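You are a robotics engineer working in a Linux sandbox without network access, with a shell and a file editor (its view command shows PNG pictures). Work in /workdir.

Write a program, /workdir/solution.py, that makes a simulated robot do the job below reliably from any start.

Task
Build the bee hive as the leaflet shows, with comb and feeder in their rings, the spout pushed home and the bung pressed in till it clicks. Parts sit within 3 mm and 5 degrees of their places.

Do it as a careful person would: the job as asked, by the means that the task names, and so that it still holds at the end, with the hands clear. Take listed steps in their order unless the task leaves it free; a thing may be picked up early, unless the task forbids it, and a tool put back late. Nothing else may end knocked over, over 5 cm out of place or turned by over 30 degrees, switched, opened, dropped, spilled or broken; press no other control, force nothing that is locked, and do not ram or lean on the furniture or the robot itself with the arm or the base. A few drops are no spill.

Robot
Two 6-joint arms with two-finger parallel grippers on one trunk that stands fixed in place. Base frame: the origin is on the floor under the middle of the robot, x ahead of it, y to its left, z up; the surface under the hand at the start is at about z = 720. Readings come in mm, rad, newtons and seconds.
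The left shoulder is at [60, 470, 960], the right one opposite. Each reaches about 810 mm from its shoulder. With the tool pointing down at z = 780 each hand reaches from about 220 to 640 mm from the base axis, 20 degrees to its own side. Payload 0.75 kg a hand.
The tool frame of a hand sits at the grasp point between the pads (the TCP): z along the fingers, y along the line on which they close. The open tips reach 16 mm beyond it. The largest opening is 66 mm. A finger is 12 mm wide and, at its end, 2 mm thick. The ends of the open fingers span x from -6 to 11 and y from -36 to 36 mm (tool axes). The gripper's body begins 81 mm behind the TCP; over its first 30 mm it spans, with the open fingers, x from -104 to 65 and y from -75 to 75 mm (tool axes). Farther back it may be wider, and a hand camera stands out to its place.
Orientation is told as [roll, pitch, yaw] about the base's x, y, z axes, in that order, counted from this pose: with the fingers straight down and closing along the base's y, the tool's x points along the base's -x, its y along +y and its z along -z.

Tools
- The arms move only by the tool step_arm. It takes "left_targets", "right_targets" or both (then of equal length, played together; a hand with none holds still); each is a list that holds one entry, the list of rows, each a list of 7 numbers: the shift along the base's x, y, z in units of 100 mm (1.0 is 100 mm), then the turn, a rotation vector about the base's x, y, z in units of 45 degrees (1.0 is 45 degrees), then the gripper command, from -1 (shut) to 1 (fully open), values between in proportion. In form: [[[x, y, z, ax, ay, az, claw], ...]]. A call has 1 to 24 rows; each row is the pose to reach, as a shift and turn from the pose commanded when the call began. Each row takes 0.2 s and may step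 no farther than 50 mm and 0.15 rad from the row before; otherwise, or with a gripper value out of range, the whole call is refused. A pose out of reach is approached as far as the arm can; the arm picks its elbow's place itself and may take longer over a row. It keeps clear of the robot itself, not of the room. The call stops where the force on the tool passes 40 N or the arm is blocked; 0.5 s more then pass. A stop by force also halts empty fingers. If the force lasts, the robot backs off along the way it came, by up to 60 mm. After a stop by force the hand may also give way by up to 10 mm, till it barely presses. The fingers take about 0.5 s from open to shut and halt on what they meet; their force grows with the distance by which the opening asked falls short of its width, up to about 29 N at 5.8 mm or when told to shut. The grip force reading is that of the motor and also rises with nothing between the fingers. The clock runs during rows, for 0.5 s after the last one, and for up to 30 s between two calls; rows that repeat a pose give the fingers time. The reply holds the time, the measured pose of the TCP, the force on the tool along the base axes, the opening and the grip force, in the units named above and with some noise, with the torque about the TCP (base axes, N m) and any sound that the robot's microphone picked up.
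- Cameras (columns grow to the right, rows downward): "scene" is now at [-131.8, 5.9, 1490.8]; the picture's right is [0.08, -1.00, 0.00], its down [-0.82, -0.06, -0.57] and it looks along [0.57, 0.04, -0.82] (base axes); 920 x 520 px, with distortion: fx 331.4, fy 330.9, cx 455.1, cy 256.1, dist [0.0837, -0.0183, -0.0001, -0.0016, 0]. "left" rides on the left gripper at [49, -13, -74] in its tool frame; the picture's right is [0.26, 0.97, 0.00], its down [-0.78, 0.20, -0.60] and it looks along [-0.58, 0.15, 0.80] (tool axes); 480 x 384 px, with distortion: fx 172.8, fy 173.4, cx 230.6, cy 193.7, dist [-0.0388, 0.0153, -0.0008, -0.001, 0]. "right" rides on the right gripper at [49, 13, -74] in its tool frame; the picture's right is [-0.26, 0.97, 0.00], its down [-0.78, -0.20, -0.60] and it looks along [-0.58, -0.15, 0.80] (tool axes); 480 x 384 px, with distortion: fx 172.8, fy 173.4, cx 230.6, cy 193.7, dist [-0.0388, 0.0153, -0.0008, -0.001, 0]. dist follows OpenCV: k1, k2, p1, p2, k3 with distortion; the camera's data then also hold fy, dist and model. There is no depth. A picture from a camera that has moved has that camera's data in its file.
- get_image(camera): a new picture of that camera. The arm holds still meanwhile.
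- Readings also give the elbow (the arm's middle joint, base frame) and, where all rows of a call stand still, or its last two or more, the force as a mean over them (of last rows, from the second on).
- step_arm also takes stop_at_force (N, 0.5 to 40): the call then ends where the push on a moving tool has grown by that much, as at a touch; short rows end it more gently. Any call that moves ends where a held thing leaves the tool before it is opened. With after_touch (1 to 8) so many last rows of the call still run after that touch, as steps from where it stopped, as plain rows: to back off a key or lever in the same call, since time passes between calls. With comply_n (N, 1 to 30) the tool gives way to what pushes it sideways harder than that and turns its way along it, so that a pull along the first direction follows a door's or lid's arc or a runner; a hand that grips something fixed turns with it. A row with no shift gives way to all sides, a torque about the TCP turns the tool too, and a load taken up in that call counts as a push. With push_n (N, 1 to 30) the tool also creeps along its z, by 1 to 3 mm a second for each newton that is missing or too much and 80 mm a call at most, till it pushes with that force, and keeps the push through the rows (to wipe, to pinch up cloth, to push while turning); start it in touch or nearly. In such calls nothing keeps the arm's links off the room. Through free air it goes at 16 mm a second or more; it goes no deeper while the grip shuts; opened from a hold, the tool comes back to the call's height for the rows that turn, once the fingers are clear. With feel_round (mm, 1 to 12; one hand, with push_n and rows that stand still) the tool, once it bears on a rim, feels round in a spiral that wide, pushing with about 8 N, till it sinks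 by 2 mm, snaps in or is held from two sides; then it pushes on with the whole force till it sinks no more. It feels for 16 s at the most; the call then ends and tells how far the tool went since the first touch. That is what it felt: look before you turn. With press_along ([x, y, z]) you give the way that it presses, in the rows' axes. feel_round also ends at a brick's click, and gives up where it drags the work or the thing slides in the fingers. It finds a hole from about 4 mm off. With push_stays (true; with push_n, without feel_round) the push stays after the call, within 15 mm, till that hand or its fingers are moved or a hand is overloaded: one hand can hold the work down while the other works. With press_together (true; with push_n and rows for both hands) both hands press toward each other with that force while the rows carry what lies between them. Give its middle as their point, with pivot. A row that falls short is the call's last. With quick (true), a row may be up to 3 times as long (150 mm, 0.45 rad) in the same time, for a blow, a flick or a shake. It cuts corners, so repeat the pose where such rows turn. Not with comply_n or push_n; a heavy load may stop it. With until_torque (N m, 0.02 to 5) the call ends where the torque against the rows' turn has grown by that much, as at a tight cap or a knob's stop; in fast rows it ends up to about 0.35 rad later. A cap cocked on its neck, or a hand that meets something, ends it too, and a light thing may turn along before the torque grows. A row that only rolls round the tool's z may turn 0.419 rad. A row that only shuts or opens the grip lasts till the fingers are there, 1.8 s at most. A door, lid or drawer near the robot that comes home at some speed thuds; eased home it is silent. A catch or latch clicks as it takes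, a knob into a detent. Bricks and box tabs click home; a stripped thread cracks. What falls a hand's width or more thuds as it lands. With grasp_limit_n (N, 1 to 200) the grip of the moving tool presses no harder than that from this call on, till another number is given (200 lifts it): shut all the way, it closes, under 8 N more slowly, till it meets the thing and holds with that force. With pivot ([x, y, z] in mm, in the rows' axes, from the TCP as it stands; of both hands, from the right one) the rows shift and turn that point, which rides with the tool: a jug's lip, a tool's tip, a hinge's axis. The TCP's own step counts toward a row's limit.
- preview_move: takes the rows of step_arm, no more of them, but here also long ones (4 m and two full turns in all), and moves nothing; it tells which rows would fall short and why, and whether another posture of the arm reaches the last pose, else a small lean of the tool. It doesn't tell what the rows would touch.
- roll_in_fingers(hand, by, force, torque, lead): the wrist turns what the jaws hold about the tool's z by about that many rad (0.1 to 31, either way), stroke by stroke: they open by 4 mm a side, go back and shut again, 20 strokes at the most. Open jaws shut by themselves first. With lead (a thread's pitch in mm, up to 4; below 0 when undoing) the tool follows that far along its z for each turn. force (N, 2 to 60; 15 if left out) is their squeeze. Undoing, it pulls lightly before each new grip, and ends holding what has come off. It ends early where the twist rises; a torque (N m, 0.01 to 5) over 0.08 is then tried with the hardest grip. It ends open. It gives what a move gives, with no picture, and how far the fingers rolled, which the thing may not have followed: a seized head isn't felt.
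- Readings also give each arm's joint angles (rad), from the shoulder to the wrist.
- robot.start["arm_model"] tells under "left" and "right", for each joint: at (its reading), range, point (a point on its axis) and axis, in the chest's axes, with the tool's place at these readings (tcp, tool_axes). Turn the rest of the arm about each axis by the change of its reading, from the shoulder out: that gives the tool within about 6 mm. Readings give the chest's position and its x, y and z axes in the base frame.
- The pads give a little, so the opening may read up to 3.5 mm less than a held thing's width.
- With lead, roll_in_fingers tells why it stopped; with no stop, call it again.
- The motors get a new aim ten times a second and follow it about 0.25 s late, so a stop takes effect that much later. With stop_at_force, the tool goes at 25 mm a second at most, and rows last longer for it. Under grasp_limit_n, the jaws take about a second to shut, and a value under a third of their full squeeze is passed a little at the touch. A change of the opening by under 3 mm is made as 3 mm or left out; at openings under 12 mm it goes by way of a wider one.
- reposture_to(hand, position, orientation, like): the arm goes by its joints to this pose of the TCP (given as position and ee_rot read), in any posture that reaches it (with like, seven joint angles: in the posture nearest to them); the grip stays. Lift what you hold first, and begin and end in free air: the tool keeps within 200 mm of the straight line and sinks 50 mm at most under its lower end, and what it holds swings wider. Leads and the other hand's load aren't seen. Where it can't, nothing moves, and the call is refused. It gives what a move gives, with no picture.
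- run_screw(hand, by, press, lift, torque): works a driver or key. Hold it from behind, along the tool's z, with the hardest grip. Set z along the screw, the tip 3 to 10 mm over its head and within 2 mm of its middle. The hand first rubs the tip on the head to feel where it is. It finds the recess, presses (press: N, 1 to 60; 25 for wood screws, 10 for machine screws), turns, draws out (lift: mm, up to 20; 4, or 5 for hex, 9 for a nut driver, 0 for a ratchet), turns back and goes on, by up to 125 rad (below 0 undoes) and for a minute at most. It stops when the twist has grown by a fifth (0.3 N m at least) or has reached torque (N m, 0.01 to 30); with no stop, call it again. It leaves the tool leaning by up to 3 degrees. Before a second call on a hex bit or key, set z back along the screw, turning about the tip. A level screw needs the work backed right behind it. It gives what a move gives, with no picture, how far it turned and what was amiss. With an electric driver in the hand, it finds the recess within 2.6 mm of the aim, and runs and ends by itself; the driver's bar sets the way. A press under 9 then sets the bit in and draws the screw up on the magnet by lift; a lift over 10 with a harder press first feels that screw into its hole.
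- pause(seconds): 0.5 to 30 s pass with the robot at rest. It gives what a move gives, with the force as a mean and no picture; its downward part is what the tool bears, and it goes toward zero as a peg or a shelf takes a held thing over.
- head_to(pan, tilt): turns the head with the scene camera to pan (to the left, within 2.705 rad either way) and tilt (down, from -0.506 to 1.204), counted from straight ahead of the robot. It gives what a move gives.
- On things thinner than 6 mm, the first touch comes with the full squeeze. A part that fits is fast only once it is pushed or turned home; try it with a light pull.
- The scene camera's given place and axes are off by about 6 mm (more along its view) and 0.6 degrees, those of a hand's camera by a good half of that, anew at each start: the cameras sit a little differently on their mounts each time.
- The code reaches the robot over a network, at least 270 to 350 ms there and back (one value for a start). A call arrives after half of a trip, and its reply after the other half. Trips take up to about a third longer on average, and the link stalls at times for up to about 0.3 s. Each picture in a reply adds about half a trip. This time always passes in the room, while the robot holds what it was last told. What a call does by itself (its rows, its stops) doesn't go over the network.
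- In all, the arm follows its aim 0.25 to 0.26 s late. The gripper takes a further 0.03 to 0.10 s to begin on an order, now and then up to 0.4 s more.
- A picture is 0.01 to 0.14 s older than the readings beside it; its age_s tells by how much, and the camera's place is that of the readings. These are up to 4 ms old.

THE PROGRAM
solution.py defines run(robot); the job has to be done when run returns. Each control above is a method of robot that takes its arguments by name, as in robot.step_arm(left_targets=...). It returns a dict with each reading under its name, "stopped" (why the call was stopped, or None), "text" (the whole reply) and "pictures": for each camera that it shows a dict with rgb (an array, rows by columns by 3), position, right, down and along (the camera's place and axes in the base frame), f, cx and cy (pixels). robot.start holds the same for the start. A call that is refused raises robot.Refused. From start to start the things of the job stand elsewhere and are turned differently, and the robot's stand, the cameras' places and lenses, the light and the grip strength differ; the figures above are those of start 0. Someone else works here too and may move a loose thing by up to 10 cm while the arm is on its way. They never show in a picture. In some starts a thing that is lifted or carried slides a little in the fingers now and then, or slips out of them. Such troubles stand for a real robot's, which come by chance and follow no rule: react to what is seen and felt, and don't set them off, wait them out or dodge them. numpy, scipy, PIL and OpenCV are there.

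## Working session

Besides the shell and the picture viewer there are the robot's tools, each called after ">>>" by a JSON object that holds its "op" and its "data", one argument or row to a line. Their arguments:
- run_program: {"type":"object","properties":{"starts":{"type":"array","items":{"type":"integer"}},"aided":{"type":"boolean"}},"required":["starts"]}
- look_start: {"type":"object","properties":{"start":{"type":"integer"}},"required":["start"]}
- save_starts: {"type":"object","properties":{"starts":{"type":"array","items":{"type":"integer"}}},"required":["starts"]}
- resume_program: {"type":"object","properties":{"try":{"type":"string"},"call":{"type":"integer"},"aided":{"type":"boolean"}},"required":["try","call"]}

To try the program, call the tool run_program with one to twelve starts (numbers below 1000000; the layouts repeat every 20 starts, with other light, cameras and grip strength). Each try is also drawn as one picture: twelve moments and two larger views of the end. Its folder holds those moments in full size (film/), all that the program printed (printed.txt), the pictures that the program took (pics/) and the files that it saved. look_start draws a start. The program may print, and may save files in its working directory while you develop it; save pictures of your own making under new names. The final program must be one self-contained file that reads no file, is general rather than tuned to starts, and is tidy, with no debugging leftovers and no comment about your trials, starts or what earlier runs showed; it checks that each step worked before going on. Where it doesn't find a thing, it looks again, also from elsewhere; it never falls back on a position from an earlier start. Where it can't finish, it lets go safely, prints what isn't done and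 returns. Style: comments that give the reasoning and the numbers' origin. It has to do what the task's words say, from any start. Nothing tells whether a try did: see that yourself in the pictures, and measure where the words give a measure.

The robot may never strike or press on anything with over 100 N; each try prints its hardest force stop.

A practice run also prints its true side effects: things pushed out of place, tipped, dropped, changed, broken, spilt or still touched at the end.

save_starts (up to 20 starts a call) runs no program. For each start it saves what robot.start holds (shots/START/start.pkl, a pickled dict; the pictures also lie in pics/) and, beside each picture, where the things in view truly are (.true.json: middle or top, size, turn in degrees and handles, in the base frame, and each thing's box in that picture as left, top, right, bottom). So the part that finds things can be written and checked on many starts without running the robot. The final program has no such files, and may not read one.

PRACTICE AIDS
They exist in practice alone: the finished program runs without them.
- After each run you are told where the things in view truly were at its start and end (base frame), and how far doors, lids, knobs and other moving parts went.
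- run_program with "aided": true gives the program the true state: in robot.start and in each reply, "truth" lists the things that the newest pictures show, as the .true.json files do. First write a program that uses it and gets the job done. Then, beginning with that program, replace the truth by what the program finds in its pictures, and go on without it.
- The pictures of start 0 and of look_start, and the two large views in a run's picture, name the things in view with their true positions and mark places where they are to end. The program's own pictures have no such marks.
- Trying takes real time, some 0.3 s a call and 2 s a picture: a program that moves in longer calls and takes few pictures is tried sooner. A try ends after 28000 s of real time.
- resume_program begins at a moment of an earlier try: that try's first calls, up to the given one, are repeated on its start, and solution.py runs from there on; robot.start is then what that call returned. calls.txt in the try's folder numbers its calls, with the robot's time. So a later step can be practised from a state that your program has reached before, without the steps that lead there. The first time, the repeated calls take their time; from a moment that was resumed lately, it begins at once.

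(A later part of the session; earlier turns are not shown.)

>>> {"op": "run_program", "data": {
  "starts": [126,275,280,233,274,208,266,271,250,234,225,200],
  "aided": true
}}

```text
start 126: the program ran to its end; ended at 898 s after 361 calls; force stops 0; side effects: none; picture: runs/036_start126/film.png
truly, at the start (base frame, mm): hive floor middle [534.0, -65.0, 738.0], turned -77.0 degrees; wax comb middle [597.0, 294.0, 744.0], turned 86.0 degrees; blue brood frame middle [360.0, 377.0, 762.0], turned 7.0 degrees; entrance spout middle [410.0, 174.0, 739.0], turned -89.0 degrees; green riser frame middle [572.0, 172.0, 756.0], turned -89.0 degrees; yellow honey frame middle [558.0, -261.0, 753.0], turned -94.0 degrees; yellow honey frame middle [389.0, -394.0, 753.0], turned 80.0 degrees; orange feeder middle [346.0, -280.0, 742.0], turned -75.0 degrees; hive lid middle [549.0, -421.0, 744.0], turned -94.0 degrees; cork bung middle [386.0, -99.0, 734.0], turned -8.0 degrees; honey board middle [479.0, -336.0, 735.0], turned -94.0 degrees; brood board middle [496.0, 251.0, 735.0], turned -89.0 degrees; bee hive leaflet middle [788.0, -82.0, 853.0], turned -96.0 degrees
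truly, at the end (base frame, mm): hive floor middle [390.0, -32.0, 738.0], turned -146.0 degrees; blue brood frame middle [399.0, -44.0, 781.0], turned -145.0 degrees; entrance spout middle [360.0, 12.0, 768.0], turned -146.0 degrees; green riser frame middle [399.0, -45.0, 834.0], turned -145.0 degrees; yellow honey frame middle [399.0, -45.0, 876.0], turned -146.0 degrees; yellow honey frame middle [399.0, -44.0, 916.0], turned -146.0 degrees; hive lid middle [399.0, -44.0, 947.0], turned 34.0 degrees; cork bung middle [399.0, -44.0, 949.0], turned 74.0 degrees; corn mill crank middle [510.0, -729.0, 905.0], turned to -0.0 degrees (shut 0.0, open 360.0); honey board middle [479.0, -336.0, 735.0], turned -94.0 degrees
truly, parts that move: corn mill crank turns from 0 (shut) to 360 (open) degrees: -0 at the start, -0 to -0 on the way, -0 at the end
The hive is built.
real 1244 s, cpu 140 s, calls 361 | [360]   miss bung [ 0.   0.1 -0.3] 0.36

start 275: the program ran to its end; ended at 1013 s after 415 calls; force stops 0; side effects: none; picture: runs/036_start275/film.png
truly, at the start (base frame, mm): hive floor middle [487.0, -39.0, 738.0], turned 60.0 degrees; wax comb middle [596.0, 345.0, 744.0], turned 102.0 degrees; blue brood frame middle [377.0, 354.0, 763.0], turned 82.0 degrees; entrance spout middle [413.0, 171.0, 739.0], turned -95.0 degrees; green riser frame middle [534.0, 182.0, 756.0], turned -71.0 degrees; yellow honey frame middle [569.0, -243.0, 753.0], turned -91.0 degrees; yellow honey frame middle [370.0, -353.0, 753.0], turned -20.0 degrees; orange feeder middle [368.0, -225.0, 742.0], turned 84.0 degrees; hive lid middle [566.0, -403.0, 744.0], turned -91.0 degrees; cork bung middle [343.0, -134.0, 734.0], turned -167.0 degrees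; honey board middle [493.0, -322.0, 735.0], turned -91.0 degrees; brood board middle [505.0, 239.0, 735.0], turned -95.0 degrees
truly, at the end (base frame, mm): hive floor middle [409.0, -33.0, 738.0], turned -145.0 degrees; blue brood frame middle [417.0, -46.0, 781.0], turned -145.0 degrees; entrance spout middle [378.0, 11.0, 768.0], turned -145.0 degrees; green riser frame middle [417.0, -45.0, 834.0], turned -145.0 degrees; yellow honey frame middle [416.0, -45.0, 876.0], turned -145.0 degrees; yellow honey frame middle [416.0, -45.0, 916.0], turned 35.0 degrees; hive lid middle [416.0, -45.0, 947.0], turned 35.0 degrees; cork bung middle [416.0, -45.0, 949.0], turned -103.0 degrees; corn mill crank middle [510.0, -729.0, 905.0], turned to -0.0 degrees (shut 0.0, open 360.0); honey board middle [493.0, -322.0, 735.0], turned -91.0 degrees
truly, parts that move: corn mill crank turns from 0 (shut) to 360 (open) degrees: -0 at the start, -0 to -0 on the way, -0 at the end
The hive is built.
real 1445 s, cpu 145 s, calls 415 | [414]   miss bung [ 0.   0.2 -0.6] 0.24

start 280: the program ran to its end; ended at 830 s after 356 calls; force stops 0; side effects: none; picture: runs/036_start280/film.png
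truly, at the start (base frame, mm): hive floor middle [509.0, 54.0, 738.0], turned 38.0 degrees; wax comb middle [581.0, 379.0, 744.0], turned 74.0 degrees; blue brood frame middle [426.0, 515.0, 762.0], turned 117.0 degrees; entrance spout middle [403.0, 266.0, 739.0], turned -92.0 degrees; green riser frame middle [565.0, 257.0, 756.0], turned -92.0 degrees; yellow honey frame middle [557.0, -146.0, 753.0], turned -89.0 degrees; yellow honey frame middle [402.0, -309.0, 753.0], turned -89.0 degrees; orange feeder middle [348.0, 23.0, 734.0], turned -127.0 degrees; hive lid middle [558.0, -346.0, 744.0], turned -101.0 degrees; cork bung middle [333.0, -184.0, 742.0], turned -111.0 degrees; honey board middle [483.0, -227.0, 735.0], turned -89.0 degrees; brood board middle [492.0, 339.0, 735.0], turned -92.0 degrees
truly, at the end (base frame, mm): hive floor middle [388.0, 66.0, 738.0], turned -133.0 degrees; blue brood frame middle [399.0, 56.0, 781.0], turned -133.0 degrees; entrance spout middle [349.0, 102.0, 768.0], turned -133.0 degrees; green riser frame middle [399.0, 56.0, 834.0], turned -133.0 degrees; yellow honey frame middle [400.0, 56.0, 916.0], turned -134.0 degrees; yellow honey frame middle [399.0, 56.0, 876.0], turned -134.0 degrees; hive lid middle [400.0, 56.0, 947.0], turned 46.0 degrees; cork bung middle [400.0, 56.0, 949.0], turned 168.0 degrees; corn mill crank middle [510.0, -629.0, 905.0], turned to -0.0 degrees (shut 0.0, open 360.0); brood board middle [492.0, 339.0, 735.0], turned -92.0 degrees
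truly, parts that move: corn mill crank turns from 0 (shut) to 360 (open) degrees: -0 at the start, -0 to -0 on the way, -0 at the end
The hive is built.
real 1083 s, cpu 74 s, calls 356 | [355]   miss bung [ 0.  -0.  -0.3] 0.09

start 233: the program ran to its end; ended at 800 s after 345 calls; force stops 0; side effects: none; picture: runs/036_start233/film.png
truly, at the start (base frame, mm): hive floor middle [414.0, -176.0, 738.0], turned 90.0 degrees; wax comb middle [523.0, 247.0, 744.0], turned -92.0 degrees; blue brood frame middle [341.0, 245.0, 763.0], turned -70.0 degrees; entrance spout middle [364.0, 50.0, 739.0], turned -88.0 degrees; green riser frame middle [526.0, 50.0, 756.0], turned -88.0 degrees; yellow honey frame middle [494.0, -348.0, 753.0], turned -84.0 degrees; yellow honey frame middle [351.0, -580.0, 753.0], turned 119.0 degrees; orange feeder middle [389.0, -382.0, 742.0], turned -119.0 degrees; hive lid middle [511.0, -508.0, 744.0], turned -84.0 degrees; cork bung middle [297.0, -143.0, 734.0], turned 76.0 degrees; honey board middle [428.0, -436.0, 735.0], turned -84.0 degrees; brood board middle [449.0, 128.0, 735.0], turned -88.0 degrees
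truly, at the end (base frame, mm): hive floor middle [351.0, -143.0, 738.0], turned -147.0 degrees; blue brood frame middle [359.0, -155.0, 781.0], turned -147.0 degrees; entrance spout middle [322.0, -97.0, 768.0], turned -147.0 degrees; green riser frame middle [359.0, -154.0, 834.0], turned -147.0 degrees; yellow honey frame middle [358.0, -154.0, 916.0], turned 33.0 degrees; yellow honey frame middle [358.0, -154.0, 876.0], turned -147.0 degrees; hive lid middle [358.0, -154.0, 947.0], turned 33.0 degrees; cork bung middle [358.0, -154.0, 949.0], turned 76.0 degrees; honey board middle [428.0, -436.0, 735.0], turned -84.0 degrees; corn mill crank middle [460.0, -829.0, 905.0], turned to -0.0 degrees (shut 0.0, open 360.0)
truly, parts that move: corn mill crank turns from 0 (shut) to 360 (open) degrees: -0 at the start, -0 to -0 on the way, -0 at the end; mailer left inner wall turns from 90 (shut) to 0 (open) degrees: 0 at the start, 0 to 0 on the way, 0 at the end
The hive is built.
real 1038 s, cpu 83 s, calls 345 | [344]   miss bung [-0.   0.1 -0.3] 0.16

start 274: the program ran to its end; ended at 2474 s after 787 calls; force stops 0; side effects: none; picture: runs/036_start274/film.png
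truly, at the start (base frame, mm): hive floor middle [511.0, 11.0, 738.0], turned 142.0 degrees; wax comb middle [615.0, 410.0, 744.0], turned -91.0 degrees; blue brood frame middle [491.0, 430.0, 763.0], turned 74.0 degrees; entrance spout middle [450.0, 258.0, 739.0], turned -91.0 degrees; green riser frame middle [605.0, 220.0, 756.0], turned 85.0 degrees; yellow honey frame middle [492.0, -217.0, 753.0], turned -36.0 degrees; yellow honey frame middle [431.0, -408.0, 753.0], turned -139.0 degrees; orange feeder middle [373.0, 30.0, 734.0], turned 90.0 degrees; hive lid middle [625.0, -426.0, 743.0], turned 11.0 degrees; cork bung middle [374.0, 86.0, 734.0], turned 54.0 degrees; honey board middle [545.0, -265.0, 735.0], turned -90.0 degrees
truly, at the end (base frame, mm): hive floor middle [458.0, 38.0, 738.0], turned -144.0 degrees; blue brood frame middle [466.0, 26.0, 781.0], turned -143.0 degrees; entrance spout middle [425.0, 81.0, 768.0], turned -143.0 degrees; green riser frame middle [466.0, 26.0, 834.0], turned 37.0 degrees; yellow honey frame middle [466.0, 27.0, 916.0], turned 37.0 degrees; yellow honey frame middle [466.0, 27.0, 876.0], turned 37.0 degrees; hive lid middle [465.0, 27.0, 947.0], turned 37.0 degrees; cork bung middle [465.0, 28.0, 949.0], turned 73.0 degrees; corn mill crank middle [560.0, -679.0, 905.0], turned to -0.0 degrees (shut 0.0, open 360.0)
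truly, parts that move: corn mill crank turns from 0 (shut) to 360 (open) degrees: -0 at the start, -0 to -0 on the way, -0 at the end
Setback: the spout is nowhere to be seen
Setback: the spout is nowhere to be seen
Setback: the spout is nowhere to be seen
Setback: the spout is nowhere to be seen
Setback: the spout is nowhere to be seen
Setback: the blue frame is not seated
Setback: the spout is not seated
The hive is built.
real 2649 s, cpu 655 s, calls 787 | [786]   miss bung [-0.  -0.  -0.1] 0.63

start 208: the program ran to its end; ended at 650 s after 218 calls; force stops 0; side effects: hive floor on the floor; hive brood on the floor; hive comb on the floor; picture: runs/036_start208/film.png
truly, at the start (base frame, mm): hive floor middle [511.0, -92.0, 738.0], turned 154.0 degrees; wax comb middle [570.0, 260.0, 744.0], turned -120.0 degrees; blue brood frame middle [396.0, 309.0, 763.0], turned 171.0 degrees; entrance spout middle [390.0, 149.0, 739.0], turned -99.0 degrees; green riser frame middle [553.0, 141.0, 756.0], turned 161.0 degrees; yellow honey frame middle [571.0, -332.0, 753.0], turned -88.0 degrees; yellow honey frame middle [419.0, -498.0, 753.0], turned -88.0 degrees; orange feeder middle [677.0, -165.0, 734.0], turned 82.0 degrees; hive lid middle [586.0, -553.0, 744.0], turned 3.0 degrees; cork bung middle [329.0, -109.0, 734.0], turned -179.0 degrees; honey board middle [499.0, -415.0, 735.0], turned -88.0 degrees; brood board middle [488.0, 211.0, 735.0], turned -99.0 degrees
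truly, at the end (base frame, mm): hive floor middle [264.0, 31.0, 50.0], turned -69.0 degrees; wax comb middle [324.0, 436.0, 22.0], turned -65.0 degrees; blue brood frame middle [329.0, 223.0, 35.0], turned 29.0 degrees; entrance spout middle [513.0, 75.0, 739.0], turned -74.0 degrees; green riser frame middle [657.0, 124.0, 756.0], turned -167.0 degrees; yellow honey frame middle [684.0, -17.0, 770.0], turned 175.0 degrees; yellow honey frame middle [419.0, -498.0, 753.0], turned -88.0 degrees; orange feeder middle [677.0, -165.0, 734.0], turned 82.0 degrees; hive lid middle [586.0, -553.0, 744.0], turned 3.0 degrees; cork bung middle [424.0, -363.0, 742.0], turned 141.0 degrees; corn mill crank middle [510.0, -779.0, 905.0], turned to -0.0 degrees (shut 0.0, open 360.0); honey board middle [499.0, -415.0, 735.0], turned -88.0 degrees
truly, parts that move: corn mill crank turns from 0 (shut) to 360 (open) degrees: -0 at the start, -0 to -0 on the way, -0 at the end; mailer right inner wall turns from 90 (shut) to 0 (open) degrees: 0 at the start, 0 to 0 on the way, 0 at the end
Setback: no way to get at the spout
Setback: no way to get at the spout
Setback: the right arm is held back
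Setback: the right arm is held back
Setback: the fingers missed the spout
Setback: the fingers missed the spout
Not done: the spout, the green frame, the first yellow frame, the second yellow frame, the feeder, the lid, the bung
real 886 s, cpu 169 s, calls 218 | [216] grip left (48.3,) 48.50 0.00

start 266: the program ran to its end; ended at 1307 s after 515 calls; force stops 0; side effects: none; picture: runs/036_start266/film.png
truly, at the start (base frame, mm): hive floor middle [534.0, -65.0, 738.0], turned -77.0 degrees; wax comb middle [597.0, 294.0, 744.0], turned 86.0 degrees; blue brood frame middle [360.0, 377.0, 762.0], turned 7.0 degrees; entrance spout middle [410.0, 174.0, 739.0], turned -89.0 degrees; green riser frame middle [572.0, 172.0, 756.0], turned -89.0 degrees; yellow honey frame middle [558.0, -261.0, 753.0], turned -94.0 degrees; yellow honey frame middle [389.0, -394.0, 753.0], turned 80.0 degrees; orange feeder middle [346.0, -280.0, 742.0], turned -75.0 degrees; hive lid middle [549.0, -421.0, 744.0], turned -94.0 degrees; cork bung middle [386.0, -99.0, 734.0], turned -8.0 degrees; honey board middle [479.0, -336.0, 735.0], turned -94.0 degrees; brood board middle [496.0, 251.0, 735.0], turned -89.0 degrees; bee hive leaflet middle [788.0, -82.0, 853.0], turned -96.0 degrees
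truly, at the end (base frame, mm): hive floor middle [408.0, -45.0, 738.0], turned -150.0 degrees; blue brood frame middle [415.0, -58.0, 781.0], turned -150.0 degrees; entrance spout middle [381.0, 1.0, 768.0], turned -150.0 degrees; green riser frame middle [415.0, -58.0, 834.0], turned -149.0 degrees; yellow honey frame middle [416.0, -58.0, 916.0], turned 31.0 degrees; yellow honey frame middle [416.0, -58.0, 876.0], turned 31.0 degrees; hive lid middle [416.0, -58.0, 947.0], turned 31.0 degrees; cork bung middle [416.0, -58.0, 949.0], turned 30.0 degrees; corn mill crank middle [510.0, -729.0, 905.0], turned to -0.0 degrees (shut 0.0, open 360.0); honey board middle [479.0, -337.0, 735.0], turned -93.0 degrees
truly, parts that move: corn mill crank turns from 0 (shut) to 360 (open) degrees: -0 at the start, -0 to -0 on the way, -0 at the end
Setback: the right arm stopped in row 13 (right hand): the held thing left the tool; the commanded pose is now the measured one
Setback: the blue frame is nowhere to be seen
Setback: the blue frame is nowhere to be seen
Setback: the blue frame is nowhere to be seen
The hive is built.
real 1635 s, cpu 215 s, calls 515 | [514]   miss bung [-0.1  0.1 -0.3] 0.28

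start 271: the program ran to its end; ended at 863 s after 397 calls; force stops 0; side effects: none; picture: runs/036_start271/film.png
truly, at the start (base frame, mm): hive floor middle [549.0, -8.0, 738.0], turned 87.0 degrees; wax comb middle [592.0, 303.0, 744.0], turned 57.0 degrees; blue brood frame middle [536.0, 427.0, 761.0], turned -85.0 degrees; entrance spout middle [422.0, 162.0, 739.0], turned -85.0 degrees; green riser frame middle [584.0, 171.0, 756.0], turned -85.0 degrees; yellow honey frame middle [506.0, -248.0, 753.0], turned 179.0 degrees; yellow honey frame middle [413.0, -403.0, 753.0], turned -88.0 degrees; orange feeder middle [417.0, -86.0, 734.0], turned 120.0 degrees; hive lid middle [572.0, -489.0, 742.0], turned -10.0 degrees; cork bung middle [636.0, -129.0, 734.0], turned 94.0 degrees; honey board middle [494.0, -320.0, 735.0], turned -88.0 degrees; brood board middle [502.0, 244.0, 735.0], turned -85.0 degrees
truly, at the end (base frame, mm): hive floor middle [414.0, -32.0, 738.0], turned -147.0 degrees; blue brood frame middle [422.0, -45.0, 781.0], turned -147.0 degrees; entrance spout middle [385.0, 13.0, 768.0], turned -147.0 degrees; green riser frame middle [422.0, -46.0, 834.0], turned -147.0 degrees; yellow honey frame middle [422.0, -46.0, 916.0], turned -147.0 degrees; yellow honey frame middle [422.0, -46.0, 876.0], turned 33.0 degrees; hive lid middle [423.0, -46.0, 947.0], turned 33.0 degrees; cork bung middle [423.0, -46.0, 949.0], turned 114.0 degrees; corn mill crank middle [510.0, -729.0, 905.0], turned to -0.0 degrees (shut 0.0, open 360.0); honey board middle [493.0, -321.0, 735.0], turned -88.0 degrees
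truly, parts that move: corn mill crank turns from 0 (shut) to 360 (open) degrees: -0 at the start, -0 to -0 on the way, -0 at the end
Setback: the right arm stopped in row 22 (right hand): the held thing left the tool; the commanded pose is now the measured one
The hive is built.
real 1096 s, cpu 82 s, calls 397 | [396]   miss bung [-0.   0.1 -0.2] 0.20

start 250: the program ran to its end; ended at 888 s after 396 calls; force stops 0; side effects: none; picture: runs/036_start250/film.png
truly, at the start (base frame, mm): hive floor middle [489.0, -1.0, 738.0], turned 86.0 degrees; wax comb middle [578.0, 329.0, 744.0], turned 156.0 degrees; blue brood frame middle [410.0, 319.0, 763.0], turned 11.0 degrees; entrance spout middle [400.0, 194.0, 739.0], turned -90.0 degrees; green riser frame middle [523.0, 153.0, 756.0], turned -180.0 degrees; yellow honey frame middle [565.0, -234.0, 753.0], turned -88.0 degrees; yellow honey frame middle [379.0, -440.0, 753.0], turned 86.0 degrees; orange feeder middle [326.0, -67.0, 734.0], turned -73.0 degrees; hive lid middle [570.0, -394.0, 744.0], turned -88.0 degrees; cork bung middle [382.0, -186.0, 742.0], turned 116.0 degrees; honey board middle [492.0, -316.0, 735.0], turned -88.0 degrees; brood board middle [487.0, 269.0, 735.0], turned -90.0 degrees
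truly, at the end (base frame, mm): hive floor middle [397.0, -14.0, 738.0], turned -143.0 degrees; blue brood frame middle [405.0, -26.0, 781.0], turned -143.0 degrees; entrance spout middle [365.0, 29.0, 768.0], turned -143.0 degrees; green riser frame middle [405.0, -26.0, 834.0], turned -143.0 degrees; yellow honey frame middle [404.0, -27.0, 916.0], turned 36.0 degrees; yellow honey frame middle [404.0, -27.0, 876.0], turned -144.0 degrees; hive lid middle [405.0, -27.0, 947.0], turned 36.0 degrees; cork bung middle [405.0, -27.0, 949.0], turned 76.0 degrees; corn mill crank middle [510.0, -729.0, 905.0], turned to -0.0 degrees (shut 0.0, open 360.0)
truly, parts that move: corn mill crank turns from 0 (shut) to 360 (open) degrees: -0 at the start, -0 to -0 on the way, -0 at the end
The hive is built.
real 1230 s, cpu 83 s, calls 396 | [395]   miss bung [-0.1  0.1 -0.2] 0.16

start 234: the program ran to its end; ended at 912 s after 388 calls; force stops 0; side effects: none; picture: runs/036_start234/film.png
truly, at the start (base frame, mm): hive floor middle [511.0, 11.0, 738.0], turned 142.0 degrees; wax comb middle [615.0, 410.0, 744.0], turned -91.0 degrees; blue brood frame middle [491.0, 430.0, 763.0], turned 74.0 degrees; entrance spout middle [450.0, 258.0, 739.0], turned -91.0 degrees; green riser frame middle [605.0, 220.0, 756.0], turned 85.0 degrees; yellow honey frame middle [492.0, -217.0, 753.0], turned -36.0 degrees; yellow honey frame middle [431.0, -408.0, 753.0], turned -139.0 degrees; orange feeder middle [373.0, 30.0, 734.0], turned 90.0 degrees; hive lid middle [625.0, -426.0, 743.0], turned 11.0 degrees; cork bung middle [374.0, 86.0, 734.0], turned 54.0 degrees; honey board middle [545.0, -265.0, 735.0], turned -90.0 degrees; brood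 board middle [539.0, 332.0, 735.0], turned -91.0 degrees
truly, at the end (base frame, mm): hive floor middle [447.0, 44.0, 738.0], turned -145.0 degrees; blue brood frame middle [455.0, 31.0, 781.0], turned -145.0 degrees; entrance spout middle [416.0, 88.0, 768.0], turned -145.0 degrees; green riser frame middle [455.0, 31.0, 834.0], turned 35.0 degrees; yellow honey frame middle [455.0, 32.0, 916.0], turned 34.0 degrees; yellow honey frame middle [454.0, 31.0, 876.0], turned 35.0 degrees; hive lid middle [455.0, 32.0, 947.0], turned 34.0 degrees; cork bung middle [455.0, 32.0, 949.0], turned 114.0 degrees; corn mill crank middle [560.0, -679.0, 905.0], turned to -0.0 degrees (shut 0.0, open 360.0)
truly, parts that move: corn mill crank turns from 0 (shut) to 360 (open) degrees: -0 at the start, -0 to -0 on the way, -0 at the end
The hive is built.
real 1235 s, cpu 84 s, calls 388 | [387]   miss bung [-0.   0.1 -0.6] 0.10

start 225: the program ran to its end; ended at 2241 s after 551 calls; force stops 0; side effects: hive bung on the floor; picture: runs/036_start225/film.png
truly, at the start (base frame, mm): hive floor middle [498.0, 43.0, 738.0], turned 75.0 degrees; wax comb middle [595.0, 417.0, 744.0], turned -156.0 degrees; blue brood frame middle [400.0, 468.0, 762.0], turned -135.0 degrees; entrance spout middle [401.0, 228.0, 739.0], turned -87.0 degrees; green riser frame middle [538.0, 264.0, 756.0], turned 149.0 degrees; yellow honey frame middle [527.0, -134.0, 753.0], turned 161.0 degrees; yellow honey frame middle [375.0, -378.0, 753.0], turned 118.0 degrees; orange feeder middle [352.0, -78.0, 742.0], turned 75.0 degrees; hive lid middle [563.0, -319.0, 744.0], turned 75.0 degrees; cork bung middle [342.0, -177.0, 742.0], turned 103.0 degrees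; honey board middle [493.0, -222.0, 735.0], turned -90.0 degrees; brood board middle [484.0, 308.0, 735.0], turned -87.0 degrees
truly, at the end (base frame, mm): hive floor middle [394.0, 54.0, 738.0], turned -152.0 degrees; blue brood frame middle [400.0, 41.0, 781.0], turned -152.0 degrees; entrance spout middle [368.0, 102.0, 767.0], turned -153.0 degrees; green riser frame middle [400.0, 41.0, 834.0], turned -153.0 degrees; yellow honey frame middle [400.0, 41.0, 876.0], turned -153.0 degrees; yellow honey frame middle [400.0, 41.0, 916.0], turned 26.0 degrees; hive lid middle [400.0, 42.0, 947.0], turned 26.0 degrees; cork bung middle [166.0, -268.0, 14.0], turned 78.0 degrees; corn mill crank middle [510.0, -629.0, 905.0], turned to -0.0 degrees (shut 0.0, open 360.0); brood board middle [484.0, 309.0, 735.0], turned -87.0 degrees
truly, parts that move: corn mill crank turns from 0 (shut) to 360 (open) degrees: -0 at the start, -0 to -0 on the way, -0 at the end
Setback: the right arm stopped in row 7 (right hand): the held thing left the tool; the commanded pose is now the measured one
Setback: the bung is nowhere to be seen
Setback: the bung is nowhere to be seen
Setback: the bung is nowhere to be seen
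Setback: the bung is nowhere to be seen
Setback: the bung is not where it was
Not done: the bung
real 2849 s, cpu 1067 s, calls 551 | [550] SETBACK the bung is not where it was

start 200: the program ran to its end; ended at 905 s after 384 calls; force stops 0; side effects: none; picture: runs/036_start200/film.png
truly, at the start (base frame, mm): hive floor middle [509.0, 53.0, 738.0], turned 38.0 degrees; wax comb middle [582.0, 379.0, 744.0], turned 74.0 degrees; blue brood frame middle [426.0, 515.0, 762.0], turned 117.0 degrees; entrance spout middle [403.0, 266.0, 739.0], turned -92.0 degrees; green riser frame middle [565.0, 257.0, 756.0], turned -92.0 degrees; yellow honey frame middle [556.0, -146.0, 753.0], turned -89.0 degrees; yellow honey frame middle [401.0, -309.0, 753.0], turned -89.0 degrees; orange feeder middle [348.0, 22.0, 734.0], turned -127.0 degrees; hive lid middle [558.0, -346.0, 744.0], turned -101.0 degrees; cork bung middle [333.0, -184.0, 742.0], turned -111.0 degrees; honey board middle [483.0, -227.0, 735.0], turned -89.0 degrees; brood board middle [492.0, 339.0, 735.0], turned -92.0 degrees
truly, at the end (base frame, mm): hive floor middle [393.0, 57.0, 738.0], turned -133.0 degrees; blue brood frame middle [404.0, 47.0, 781.0], turned -133.0 degrees; entrance spout middle [354.0, 94.0, 768.0], turned -133.0 degrees; green riser frame middle [403.0, 47.0, 834.0], turned -133.0 degrees; yellow honey frame middle [403.0, 46.0, 916.0], turned -133.0 degrees; yellow honey frame middle [402.0, 47.0, 876.0], turned 47.0 degrees; hive lid middle [403.0, 46.0, 947.0], turned 47.0 degrees; cork bung middle [403.0, 46.0, 949.0], turned 168.0 degrees; corn mill crank middle [510.0, -629.0, 905.0], turned to -0.0 degrees (shut 0.0, open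 360.0); brood board middle [492.0, 339.0, 735.0], turned -92.0 degrees
truly, parts that move: corn mill crank turns from 0 (shut) to 360 (open) degrees: -0 at the start, -0 to -0 on the way, -0 at the end
Setback: the first yellow frame is not where it was
The hive is built.
real 1257 s, cpu 84 s, calls 384 | [383]   miss bung [ 0.  -0.1 -0.8] 0.28
```

```bash
cd /workdir/dev; ./sb.sh 036; ./n.sh 036_start208 0 140 all | grep -v "track.*ok .*chi [0-9] " | cut -c1-160 | head -120
```

```text
036_start126: 
036_start200: [219] the first yellow frame is not where it was;
036_start208: [129] no way to get at the spout;[134] no way to get at the spout;[160] the right arm is held back;[163] the right arm is held back;[184] the fingers missed the spout;[214] the fingers missed the spout;
036_start225: [340] STOPPED stopped in row 7 (right hand): the held thing left the tool;[340] the right arm stopped in row 7 (right hand): the held thing left the tool;[398] the bung is nowhere to be seen;[445] the bung is nowhere to be seen;[497] the bung is nowhere to be seen;[538] the bung is nowhere to be seen;[550] the bung is not where it was;
036_start233: 
036_start234: 
036_start250: 
036_start266: [74] STOPPED stopped in row 13 (right hand): the held thing left the tool;[74] the right arm stopped in row 13 (right hand): the held thing left the tool;[152] the blue frame is nowhere to be seen;[186] the blue frame is nowhere to be seen;[217] the blue frame is nowhere to be seen;
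036_start271: [61] STOPPED stopped in row 22 (right hand): the held thing left the tool;[61] the right arm stopped in row 22 (right hand): the held thing left the tool;
036_start274: [85] the spout is nowhere to be seen;[150] the spout is nowhere to be seen;[220] the spout is nowhere to be seen;[284] the spout is nowhere to be seen;[345] the spout is nowhere to be seen;[514] the blue frame is not seated;[587] the spout is not seated;
036_start275: 
036_start280: 
[6] === step 0 survey t=9 cpu=20
[20]   track left comb FAIL met 0.06 sc 0.01 sh 1.00 chi -1
[20]   search left comb [(0.46, [503.0, 276.0, 724.0], 1), (0.42, [504.0, 276.0, 724.0], 1)]
[20]   track left comb ok met 0.31 sc 0.44 sh 0.77 chi 10 r [-0.3 -3.8  6.8] [-13.5  -0.7   8.6]
[20]   track left comb ok met 0.32 sc 0.43 sh 0.77 chi 10 r [ 0.4 -3.8  6.6] [-13.2  -0.4   9.8]
[27]   track right first yellow frame ok met 0.60 sc 0.38 sh 1.00 chi 10 r [-12.  -12.8   3.8] [-2.2  2.  -0.2]
[37]   track right spout FAIL met 0.16 sc 0.05 sh 1.00 chi -1
[37]   search right spout [(0.27, [628.0, -384.0, 784.0], 0), (0.26, [621.0, -384.0, 784.0], 0)]
[37]   track right spout ok met 0.44 sc 0.19 sh 0.79 chi 12 r [-11.    4.1  -3.4] [ 7.4 -9.  -3. ]
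[37]   track right spout ok met 0.44 sc 0.19 sh 0.80 chi 13 r [-10.7  10.9  -2.5] [ 6.4 -9.7  7. ]
[37]   track right spout FAIL met 0.22 sc 0.20 sh 0.83 chi -1
[44] === step 1 clear_site t=136 cpu=41
[44] plan bung right 0.00 G [ 2.  3. 30.] z [ 0.  0. -1.] goal [ 329. -108.  720.]
[44] plan bung right 0.00 G [ 2.  3. 30.] z [ 0.  0. -1.] goal [ 409. -301.  728.]
[44] plan bung left 0.46 G [ 0. -0. 30.] z [ 0.17 -0.3  -0.94] goal [409. 119. 728.]
[44] plan bung left 0.41 G [ 1.  6. 27.] z [-0.09 -0.49 -0.87] goal [349. 134. 728.]
[44] plan bung right 0.00 G [ 2.  3. 30.] z [ 0.  0. -1.] goal [ 424. -361.  728.]
[44] plan bung left 0.41 G [ 1.  6. 27.] z [-0.09 -0.49 -0.87] goal [394. 179. 728.]
[48]   settle right True [0.6 0.1 0.8]
[50]   settle right True [-0.7 -0.5 -0.9]
[51] grip right (0, 200) 26.60 27.60
[57] grip right (40.1,) 40.60 0.20
[60] === step 2 lay_floor t=172 cpu=47
[60]   miss floor [-75.2  50.8  -0. ] 57.50
[60] drag right z [-0.13 -0.11 -0.98] to [ 415. -101.  720.] 154.35 -148.14
[66]   settle right False [ 0.3  0.8 -1.7]
[68] grip right (0, 200) 59.50 28.30
[71] grip right (66.0,) 66.00 0.00
[74]   miss floor [-1.   3.2 -0. ] 2.82
[76] === step 3 ('comb',) t=212 cpu=51
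[76]   miss comb [ 89.3 382.7 -17.9] 0.07
[76] plan comb left 0.00 G [ 3. -1. 26.] z [ 0. -0. -1.] goal [503. 280. 728.]
[76] plan comb left 0.97 G [ 1.  1. 26.] z [-0.38 -0.32 -0.87] goal [ 417. -103.  746.]
[79]   settle left True [-0.3  0.3 -0.8]
[81]   settle left True [ 0.1  0.2 -0.3]
[82] grip left (0, 200) 46.80 28.70
[92]   to_go comb [ 1.5 -1.9  0.8]
[93]   to_go comb [ 0.5 -2.5  0.5]
[94]   miss comb [ 0.  -2.6  0.4] 0.64
[95] grip left (60.3,) 60.70 0.10
[97]   track left comb FAIL met 0.21 sc 0.47 sh 1.00 chi -1
[97]   track left comb FAIL met 0.20 sc 0.48 sh 0.96 chi -1
[97]   track left comb FAIL met 0.21 sc 0.48 sh 0.97 chi -1
[98]   miss comb [ 0.9 -0.9 -0.8] 0.79
[101] === step 4 ('blue frame',) t=268 cpu=59
[101]   miss blue frame [-217.9 -355.   -17.8] 43.03
[101] plan blue frame left 0.00 G [ -3. -54.  50.] z [-0.  0. -1.] goal [396. 311. 728.]
[101] plan blue frame left 0.74 G [-54.  -1.  50.] z [ 0.    0.5  -0.87] goal [ 417. -105.  746.]
[104]   settle left True [-0.  -0.1  0.4]
[105]   settle left True [1.  0.5 0.1]
[106] grip left (0, 200) 17.50 27.80
[115]   to_go blue frame [-1.3  2.5 11.4]
[116]   to_go blue frame [ 2.9 -1.6  3.1]
[117]   to_go blue frame [0.7 3.4 3.2]
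[120]   miss blue frame [ 0.1 -0.9  0.2] 0.33
[121] grip left (31.0,) 30.70 0.20
[123]   track left floor FAIL met 0.35 sc 0.03 sh 0.12 chi -1
[127]   track left floor FAIL met 0.37 sc 0.04 sh 0.23 chi -1
[127]   track left floor FAIL met 0.37 sc 0.04 sh 0.23 chi -1
[127]   miss blue frame [ 0.5 -1.3  0.2] 0.21
[129] === step 5 ('spout',) t=339 cpu=66
[129]   miss spout [   5.9   16.3 -399.6] 34.39
[129] plan spout right 1.99 G [16.  0. 24.] z [-0.87  0.    0.5 ] goal [ 630. -388.  773.]
[129] plan first yellow frame right 0.00 G [-54.  -3.  30.] z [-0. -0. -1.] goal [ 573. -329.  728.]
[129] plan spout right 1.99 G [16.  0. 24.] z [-0.87  0.    0.5 ] goal [ 630. -388.  773.]
[129] plan first yellow frame right 0.00 G [-54.  -3.  30.] z [-0. -0. -1.] goal [ 573. -329.  728.]
[129] SETBACK no way to get at the spout
[130] === step 5 ('spout',) t=339 cpu=70
[132]   miss spout [   5.4   16.3 -399.6] 34.39
[132] plan spout right 1.94 G [16.  0. 24.] z [-0.87  0.    0.5 ] goal [ 630. -388.  772.]
[134] plan first yellow frame right 0.00 G [-54.  -3.  30.] z [-0. -0. -1.] goal [ 573. -329.  728.]
[134] plan spout right 1.94 G [16.  0. 24.] z [-0.87  0.    0.5 ] goal [ 629. -388.  772.]
[134] plan first yellow frame right 0.00 G [-54.  -3.  30.] z [-0. -0. -1.] goal [ 573. -329.  728.]
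[134] SETBACK no way to get at the spout
[136] === step 5 ('spout',) t=357 cpu=74
[138]   track right blue frame FAIL met 0.31 sc 0.01 sh 0.20 chi -1
[138]   track right blue frame FAIL met 0.31 sc 0.01 sh 0.19 chi -1
[138]   miss spout [   4.6   16.5 -399.5] 34.37
[138] plan spout right 2.59 G [16.  0. 24.] z [-0.87  0.    0.5 ] goal [ 630. -388.  772.]
[138] plan spout right 2.59 G [16.  0. 24.] z [-0.87  0.    0.5 ] goal [ 630. -388.  772.]
```

View /workdir/runs/036_start208/film.png

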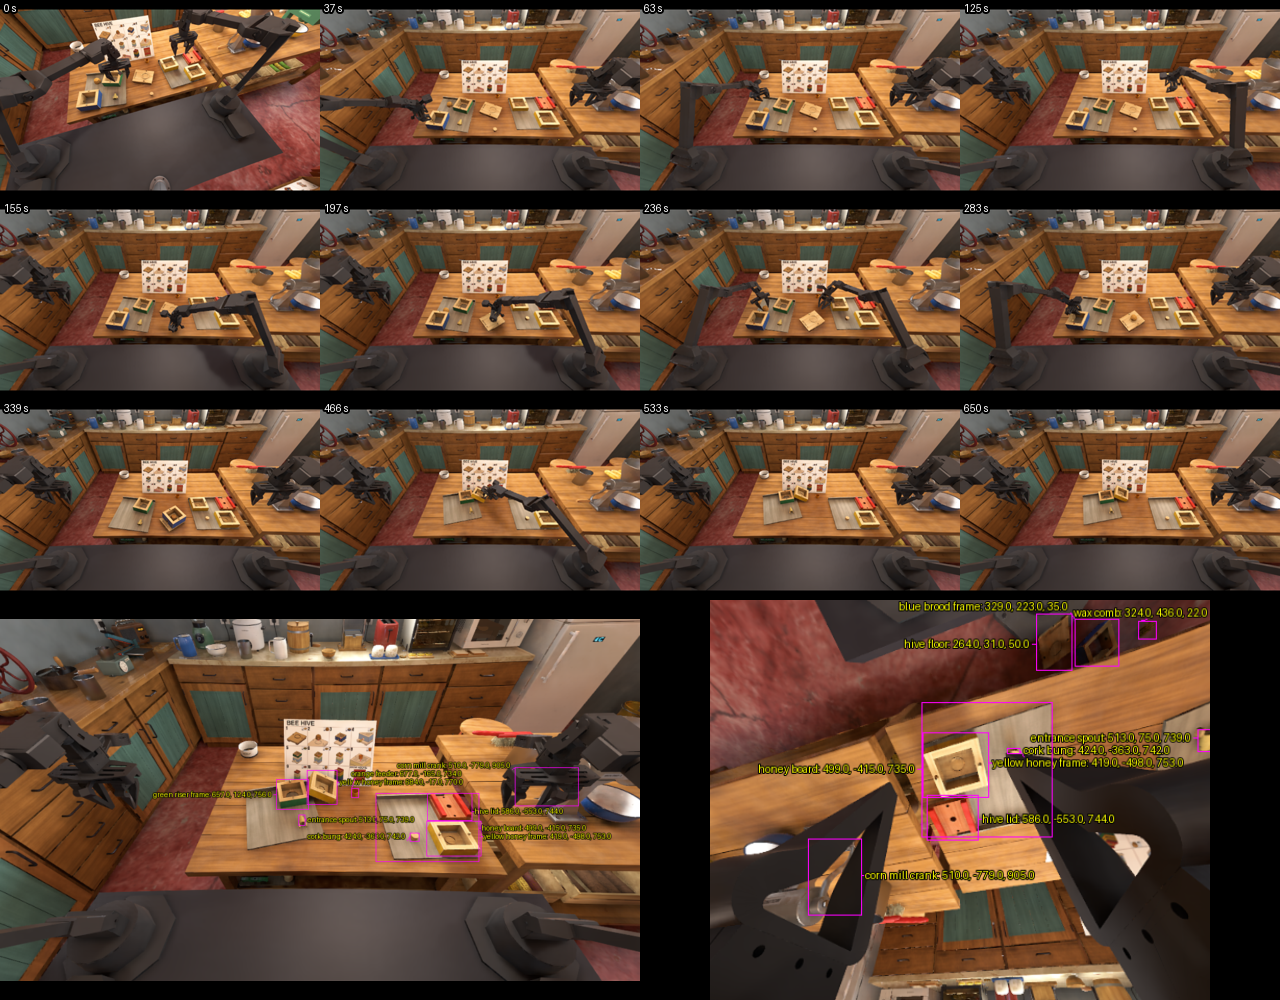

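```bash
cd /workdir/dev; ./n.sh 036_start208 0 44 all | cut -c1-150 | grep -i "spout\|comb"; ./n.sh 036_start208 138 166 all | cut -c1-160 | head -70; python3 - <<'EOF'
from lib import *
R=Run('036_start208')
for e in R.log:
    if e['kind']=='call' and 144<=e['n']<=166:
        r=e['rep']; print(e['n'],e['f'],r.get('t'),r.get('right_position'),r.get('right_wrist_force'),r.get('right_opening'),r.get('heard'),len(e['kw'].get('right_targets',[[]])[0]))
EOF
```

```text
[20]   track left comb FAIL met 0.06 sc 0.01 sh 1.00 chi -1
[20]   search left comb [(0.46, [503.0, 276.0, 724.0], 1), (0.42, [504.0, 276.0, 724.0], 1)]
[20]   track left comb ok met 0.36 sc 0.41 sh 0.79 chi 0 r [-0.7  0.4 -0.2] [ 0.5 -0.3 -0. ]
[20]   track left comb ok met 0.31 sc 0.50 sh 0.77 chi 0 r [-2.6  1.5  0.6] [1.8 0.8 6.5]
[20]   track left comb ok met 0.31 sc 0.44 sh 0.77 chi 10 r [-0.3 -3.8  6.8] [-13.5  -0.7   8.6]
[20]   track left comb ok met 0.32 sc 0.43 sh 0.77 chi 10 r [ 0.4 -3.8  6.6] [-13.2  -0.4   9.8]
[22]   track left comb ok met 0.42 sc 0.55 sh 1.00 chi 0 r [-0.   0.1 -0.2] [-0.1 -0.3 -0. ]
[37]   track right spout FAIL met 0.16 sc 0.05 sh 1.00 chi -1
[37]   search right spout [(0.27, [628.0, -384.0, 784.0], 0), (0.26, [621.0, -384.0, 784.0], 0)]
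[37]   track right spout ok met 0.44 sc 0.19 sh 0.79 chi 12 r [-11.    4.1  -3.4] [ 7.4 -9.  -3. ]
[37]   track right spout ok met 0.44 sc 0.19 sh 0.80 chi 13 r [-10.7  10.9  -2.5] [ 6.4 -9.7  7. ]
[37]   track right spout FAIL met 0.22 sc 0.20 sh 0.83 chi -1
[40]   track right spout ok met 0.41 sc 0.06 sh 0.68 chi 6 r [-5.5 -0.5  2.7] [-1.   0.9  0. ]
[138]   track right blue frame FAIL met 0.31 sc 0.01 sh 0.20 chi -1
[138]   track right blue frame FAIL met 0.31 sc 0.01 sh 0.19 chi -1
[138]   track right spout ok met 0.37 sc 0.08 sh 0.72 chi 6 r [-4.6  1.5 -0.6] [0.1 0.5 3.6]
[138]   miss spout [   4.6   16.5 -399.5] 34.37
[138] plan spout right 2.59 G [16.  0. 24.] z [-0.87  0.    0.5 ] goal [ 630. -388.  772.]
[138] plan spout right 2.59 G [16.  0. 24.] z [-0.87  0.    0.5 ] goal [ 630. -388.  772.]
[141]   track right spout ok met 0.38 sc 0.35 sh 0.91 chi 3 r [2.7 0.6 0.9] [ 1.5 -0.7 -3.9]
[144]   settle right True [ 0.2 -0.6 -1. ]
[146] grip right (0, 10) 18.00 8.30
[148] grip right (31.5,) 31.90 0.10
[149] plan spout right 2.63 G [ 6.  0. 30.] z [-0.87  0.    0.5 ] goal [ 633. -371.  779.]
[149] plan spout right 2.63 G [ 6.  0. 30.] z [-0.87  0.    0.5 ] goal [ 633. -371.  779.]
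[149] plan spout right 2.57 G [ 9. -0. 35.] z [-0.82  0.    0.57] goal [378.  85. 739.]
[149] plan spout right 3.93 G [10.  7. 22.] z [-0.94  0.34 -0.  ] goal [ 601. -210.  731.]
[149] plan spout right 2.19 G [ 7.  0. 31.] z [-0.91  0.    0.42] goal [ 391. -287.  739.]
[149] plan spout right 2.18 G [10.  0. 37.] z [-0.94  0.    0.34] goal [348.  25. 731.]
[149] plan spout right 2.23 G [10.  0. 37.] z [-0.94  0.    0.34] goal [ 513. -245.  731.]
[152]   track right spout ok met 0.41 sc 0.23 sh 0.94 chi 3 r [-5.8 -0.9  2.5] [0.4 2.6 0. ]
[153]   settle right True [0.5 0.4 0.7]
[154]   settle right True [-0.2 -0.5 -0.2]
[155] grip right (0, 200) 17.50 27.70
[157] SOUND heard: thud, thud, thud, thud
[159]   track right spout FAIL met 0.21 sc 0.10 sh 0.89 chi -1
[159]   track right spout FAIL met 0.23 sc 0.11 sh 0.66 chi -1
[159]   track right spout FAIL met 0.26 sc 0.15 sh 0.64 chi -1
[160] SETBACK the right arm is held back
[161]   miss spout [ -5.   28.1 104.1] 64.22
[162] SETBACK the right arm does not reach so far
[162] SETBACK the right arm does not reach so far
[162] SETBACK the right arm does not reach so far
[162] SETBACK the right arm does not reach so far
[162] SETBACK the right arm does not reach so far
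[162] SETBACK the right arm does not reach so far
[162] SETBACK the right arm does not reach so far
[162] SETBACK the right arm does not reach so far
[162] SETBACK the right arm does not reach so far
[162] SETBACK the right arm does not reach so far
[162] SETBACK the right arm does not reach so far
[162] SETBACK the right arm does not reach so far
[162] SETBACK the right arm does not reach so far
[162] SETBACK the right arm does not reach so far
[162] SETBACK the right arm does not reach so far
[162] SETBACK the right arm does not reach so far
[162] SETBACK the right arm does not reach so far
[162] SETBACK the right arm does not reach so far
[162] SETBACK the right arm does not reach so far
[162] SETBACK the right arm does not reach so far
[162] SETBACK the right arm does not reach so far
[162] SETBACK the right arm does not reach so far
[162] SETBACK the right arm does not reach so far
[162] SETBACK the right arm does not reach so far
[162] SETBACK the right arm does not reach so far
[162] SETBACK the right arm does not reach so far
[162] SETBACK the right arm does not reach so far
[162] SETBACK the right arm does not reach so far
[162] SETBACK the right arm does not reach so far
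[162] SETBACK the right arm does not reach so far
[162] SETBACK the right arm does not reach so far
[162] SETBACK the right arm does not reach so far
[162] SETBACK the right arm does not reach so far
[162] SETBACK the right arm does not reach so far
[162] SETBACK the right arm does not reach so far
[162] SETBACK the right arm does not reach so far
[162] SETBACK the right arm does not reach so far
[162] SETBACK the right arm does not reach so far
[162] SETBACK the right arm does not reach so far
[162] SETBACK the right arm does not reach so far
[162] SETBACK the right arm does not reach so far
[162] SETBACK the right arm does not reach so far
[162] SETBACK the right arm does not reach so far
144 step_arm 380.1 [626.1, -370.8, 791.4] [0.6, 1.2, 0.7] 29.0 None 3
145 step_arm 382.1 [623.0, -364.3, 775.4] [-2.6, -0.2, 0.3] 29.0 None 6
146 step_arm 384.3 [623.3, -363.6, 773.0] [3.2, -1.3, 1.4] 18.0 None 3
147 step_arm 386.6 [625.7, -347.5, 778.1] [0.0, -0.2, -3.0] 18.0 None 7
148 step_arm 388.2 [627.2, -347.3, 780.4] [3.0, 0.1, -2.6] 31.9 None 3
149 step_arm 390.0 [628.0, -346.6, 816.6] [2.5, 0.2, -0.9] 31.9 None 5
150 step_arm 419.6 [602.1, -351.4, 972.1] [7.3, 0.6, 2.0] 42.0 None 24
151 step_arm 422.9 [631.6, -347.2, 832.9] [-4.4, -1.2, 0.1] 42.0 None 11
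152 get_image None None None None None 0
153 step_arm 425.4 [629.9, -341.4, 800.7] [1.8, 1.3, 1.4] 42.0 None 5
154 step_arm 427.4 [628.9, -336.3, 776.5] [0.3, -0.4, 0.9] 42.0 None 6
155 step_arm 429.1 [628.6, -336.2, 774.9] [4.6, 0.5, 5.1] 17.5 None 3
156 step_arm 430.9 [629.6, -336.5, 799.4] [0.9, -0.4, -3.1] 17.5 None 5
157 step_arm 436.6 [364.7, 56.6, 836.4] [0.8, 0.7, -1.4] 17.5 thud, thud, thud, thud 24
158 step_arm 438.2 [368.6, 59.1, 775.1] [-0.4, -5.6, 13.4] 18.0 None 4
159 get_image None None None None None 0
160 step_arm 441.3 [373.0, 64.6, 773.6] [-6.5, -15.0, 25.3] 18.7 None 5
161 pause 442.7 [373.2, 65.6, 773.5] [-6.7, -13.9, 25.6] 18.7 None 0
162 step_arm 444.9 [369.2, 63.4, 800.5] [-0.6, -0.6, -3.5] 17.5 None 7
163 step_arm 450.1 [621.1, -51.6, 805.4] [0.2, -0.8, -1.7] 17.5 None 20
164 pause 451.4 [621.2, -51.6, 805.5] [-1.4, -0.9, -1.9] 17.5 None 0
165 step_arm 453.4 [604.9, -64.5, 838.1] [8.5, 7.1, -2.7] 17.5 None 6
166 step_arm 455.6 [615.6, -56.1, 774.9] [-3.4, -3.4, 1.7] 17.5 None 5
```

```bash
cd /workdir/dev; export OMP_NUM_THREADS=1; python3 - <<'EOF'
from lib import *
L=[]
for s in sorted(int(d) for d in os.listdir('/workdir/shots')):
    st,tp=shot(s)
    if 'first board' in tp and 'spout' in tp:
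        D=inv(tp['first board'])@tp['spout']; L.append(np.r_[D[:3,3],D[:3,2],tp['first board'][1,3]-tp.get('second board',np.eye(4))[1,3]])
L=np.array(L); print(L.mean(0),L.std(0),L.min(0),L.max(0)); print(D, IN_CHOCKS)
EOF
./n.sh 036_start274 0 90 all | cut -c1-150 | grep -i "spout\|board\|===" | head -60
```

```text
[ 75.4  -65.02  19.     0.    -1.     0.   569.73] [ 0.6   0.51  0.    0.    0.    0.   41.  ] [ 74.52 -65.8   19.    -0.    -1.     0.   244.  ] [ 76.57 -63.72  19.     0.    -1.     0.   626.  ]
[[  0.    -1.     0.    74.59]
 [  0.     0.    -1.   -65.41]
 [  1.     0.     0.    19.  ]
 [  0.     0.     0.     1.  ]] [[ 0.  0. -1. 22.]
 [ 0.  1.  0.  0.]
 [ 1.  0.  0. 11.]
 [ 0.  0.  0.  1.]]
[6] === step 0 survey t=10 cpu=15
[16]   track left spout FAIL met 0.10 sc 0.09 sh 1.00 chi -1
[16]   search left spout []
[34]   track left spout FAIL met 0.16 sc 0.07 sh 1.00 chi -1
[34]   search left spout []
[38]   search right spout [(0.33, [482.0, -361.0, 784.0], 0), (0.31, [445.0, -248.0, 784.0], 0)]
[38]   track right spout ok met 0.46 sc 0.27 sh 0.81 chi 3 r [ 5.8  9.3 -1.2] [-3.2  1.8 -6.1]
[38]   track right spout ok met 0.47 sc 0.31 sh 0.80 chi 23 r [-1.   3.1  1.1] [  3.6 -20.8   0.2]
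[38]   track right spout FAIL met 0.53 sc 0.34 sh 1.00 chi 36 r [19.8 -1.1  6.1] [  4.6 -20.7  -7. ]
[38]   track right spout FAIL met 0.28 sc 0.32 sh 0.97 chi -1
[40]   search right spout []
[43]   search left spout [(0.2, [472.0, 257.0, 735.0], 0)]
[43]   track left spout ok met 0.46 sc 0.22 sh 0.76 chi 1 r [-1.  -2.3 -1. ] [-3.6 -0.  -0.1]
[45]   search left spout [(0.27, [474.0, 258.0, 735.0], 0), (0.26, [473.0, 259.0, 735.0], 0)]
[45]   track left spout ok met 0.50 sc 0.26 sh 1.00 chi 1 r [-1.  -0.1 -1. ] [ 1.5 -0.6 -0.1]
[45]   track left spout ok met 0.50 sc 0.26 sh 1.00 chi 1 r [-1.  -1.5 -1.6] [-1.  -0.6 -0.1]
[47]   search left spout []
[51]   search right spout []
[55]   search left spout [(0.24, [729.0, -325.0, 735.0], 0), (0.24, [728.0, -323.0, 735.0], 0)]
[55]   track left spout FAIL met 0.27 sc 0.21 sh 0.72 chi -1
[55]   track left spout FAIL met 0.31 sc 0.19 sh 0.73 chi -1
[55]   track left spout ok met 0.62 sc 0.21 sh 0.91 chi 12 r [-1.3  2.1 -2.1] [  0.4 -15.4   0.1]
[55]   track left spout FAIL met 0.43 sc 0.02 sh 0.30 chi -1
[57]   search left spout []
[60]   search right spout [(0.24, [546.0, 209.0, 789.0], 0), (0.24, [546.0, 214.0, 789.0], 0)]
[60]   track right spout FAIL met 0.27 sc 0.24 sh 1.00 chi -1
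[60]   track right spout FAIL met 0.33 sc 0.16 sh 0.47 chi -1
[62]   search right spout [(0.23, [469.0, -440.0, 784.0], 0), (0.23, [511.0, -396.0, 784.0], 0)]
[62]   track right spout ok met 0.40 sc 0.20 sh 1.00 chi 1 r [ 6.  -2.3 -0.2] [-0.6 -4.  -0. ]
[62]   track right spout ok met 0.44 sc 0.23 sh 1.00 chi 3 r [ 8.1  3.6 -0.2] [0.6 4.6 0. ]
[62]   track right spout ok met 0.36 sc 0.22 sh 1.00 chi 5 r [13.8  4.6  5.6] [4.1 0.2 7. ]
[62]   track right spout FAIL met 0.23 sc 0.20 sh 0.98 chi -1
[64]   search right spout [(0.24, [531.0, -267.0, 784.0], 0), (0.21, [467.0, -265.0, 784.0], 0)]
[64]   track right spout ok met 0.48 sc 0.22 sh 1.00 chi 4 r [ 5.2 -2.2  2.7] [-4.2 -6.  -1.1]
[64]   track right spout ok met 0.39 sc 0.21 sh 0.81 chi 8 r [-15.1  -0.9  -6.5] [ 2.  -0.8  6.5]
[66]   search right spout [(0.23, [468.0, -181.0, 784.0], 0), (0.22, [500.0, -204.0, 784.0], 0)]
[66]   track right spout FAIL met 0.31 sc 0.21 sh 0.66 chi -1
[66]   track right spout ok met 0.49 sc 0.16 sh 1.00 chi 2 r [-2.4  0.9  0.7] [4.7 5.1 0. ]
[68]   search right spout [(0.27, [468.0, -250.0, 784.0], 0), (0.24, [518.0, -180.0, 784.0], 0)]
[68]   track right spout ok met 0.47 sc 0.29 sh 1.00 chi 8 r [13.5  5.1  1.4] [ 1.5 -4.8 12.6]
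[68]   track right spout ok met 0.46 sc 0.27 sh 0.60 chi 1 r [ 4.  -0.   0.9] [ 0.8 -4.2  2.1]
[70]   search right spout [(0.28, [513.0, -293.0, 784.0], 0), (0.27, [534.0, -201.0, 784.0], 0)]
[70]   track right spout ok met 0.52 sc 0.29 sh 1.00 chi 1 r [-5.5  0.3  0.2] [0.4 0.4 3.6]
[70]   track right spout ok met 0.38 sc 0.25 sh 0.57 chi 4 r [-8.1  7.5  2.7] [-3.  -2.3  5.3]
[74]   search left spout []
[78]   search right spout [(0.47, [642.0, 167.0, 789.0], 0), (0.46, [642.0, 163.0, 789.0], 0)]
[78]   track right spout FAIL met 0.32 sc 0.38 sh 0.78 chi -1
[78]   track right spout ok met 0.30 sc 0.44 sh 1.00 chi 7 r [ 3.2 -0.9 -3.7] [  2.  -12.3  -3.5]
[78]   track right spout ok met 0.40 sc 0.26 sh 0.40 chi 4 r [-11.7   8.8  -6.5] [-0.2 -8.1  2.9]
[78]   track right spout FAIL met 0.19 sc 0.28 sh 0.98 chi -1
[81]   search left spout []
[85]   search right spout []
[85] SETBACK the spout is nowhere to be seen
[88] === step 0 survey t=353 cpu=136
```

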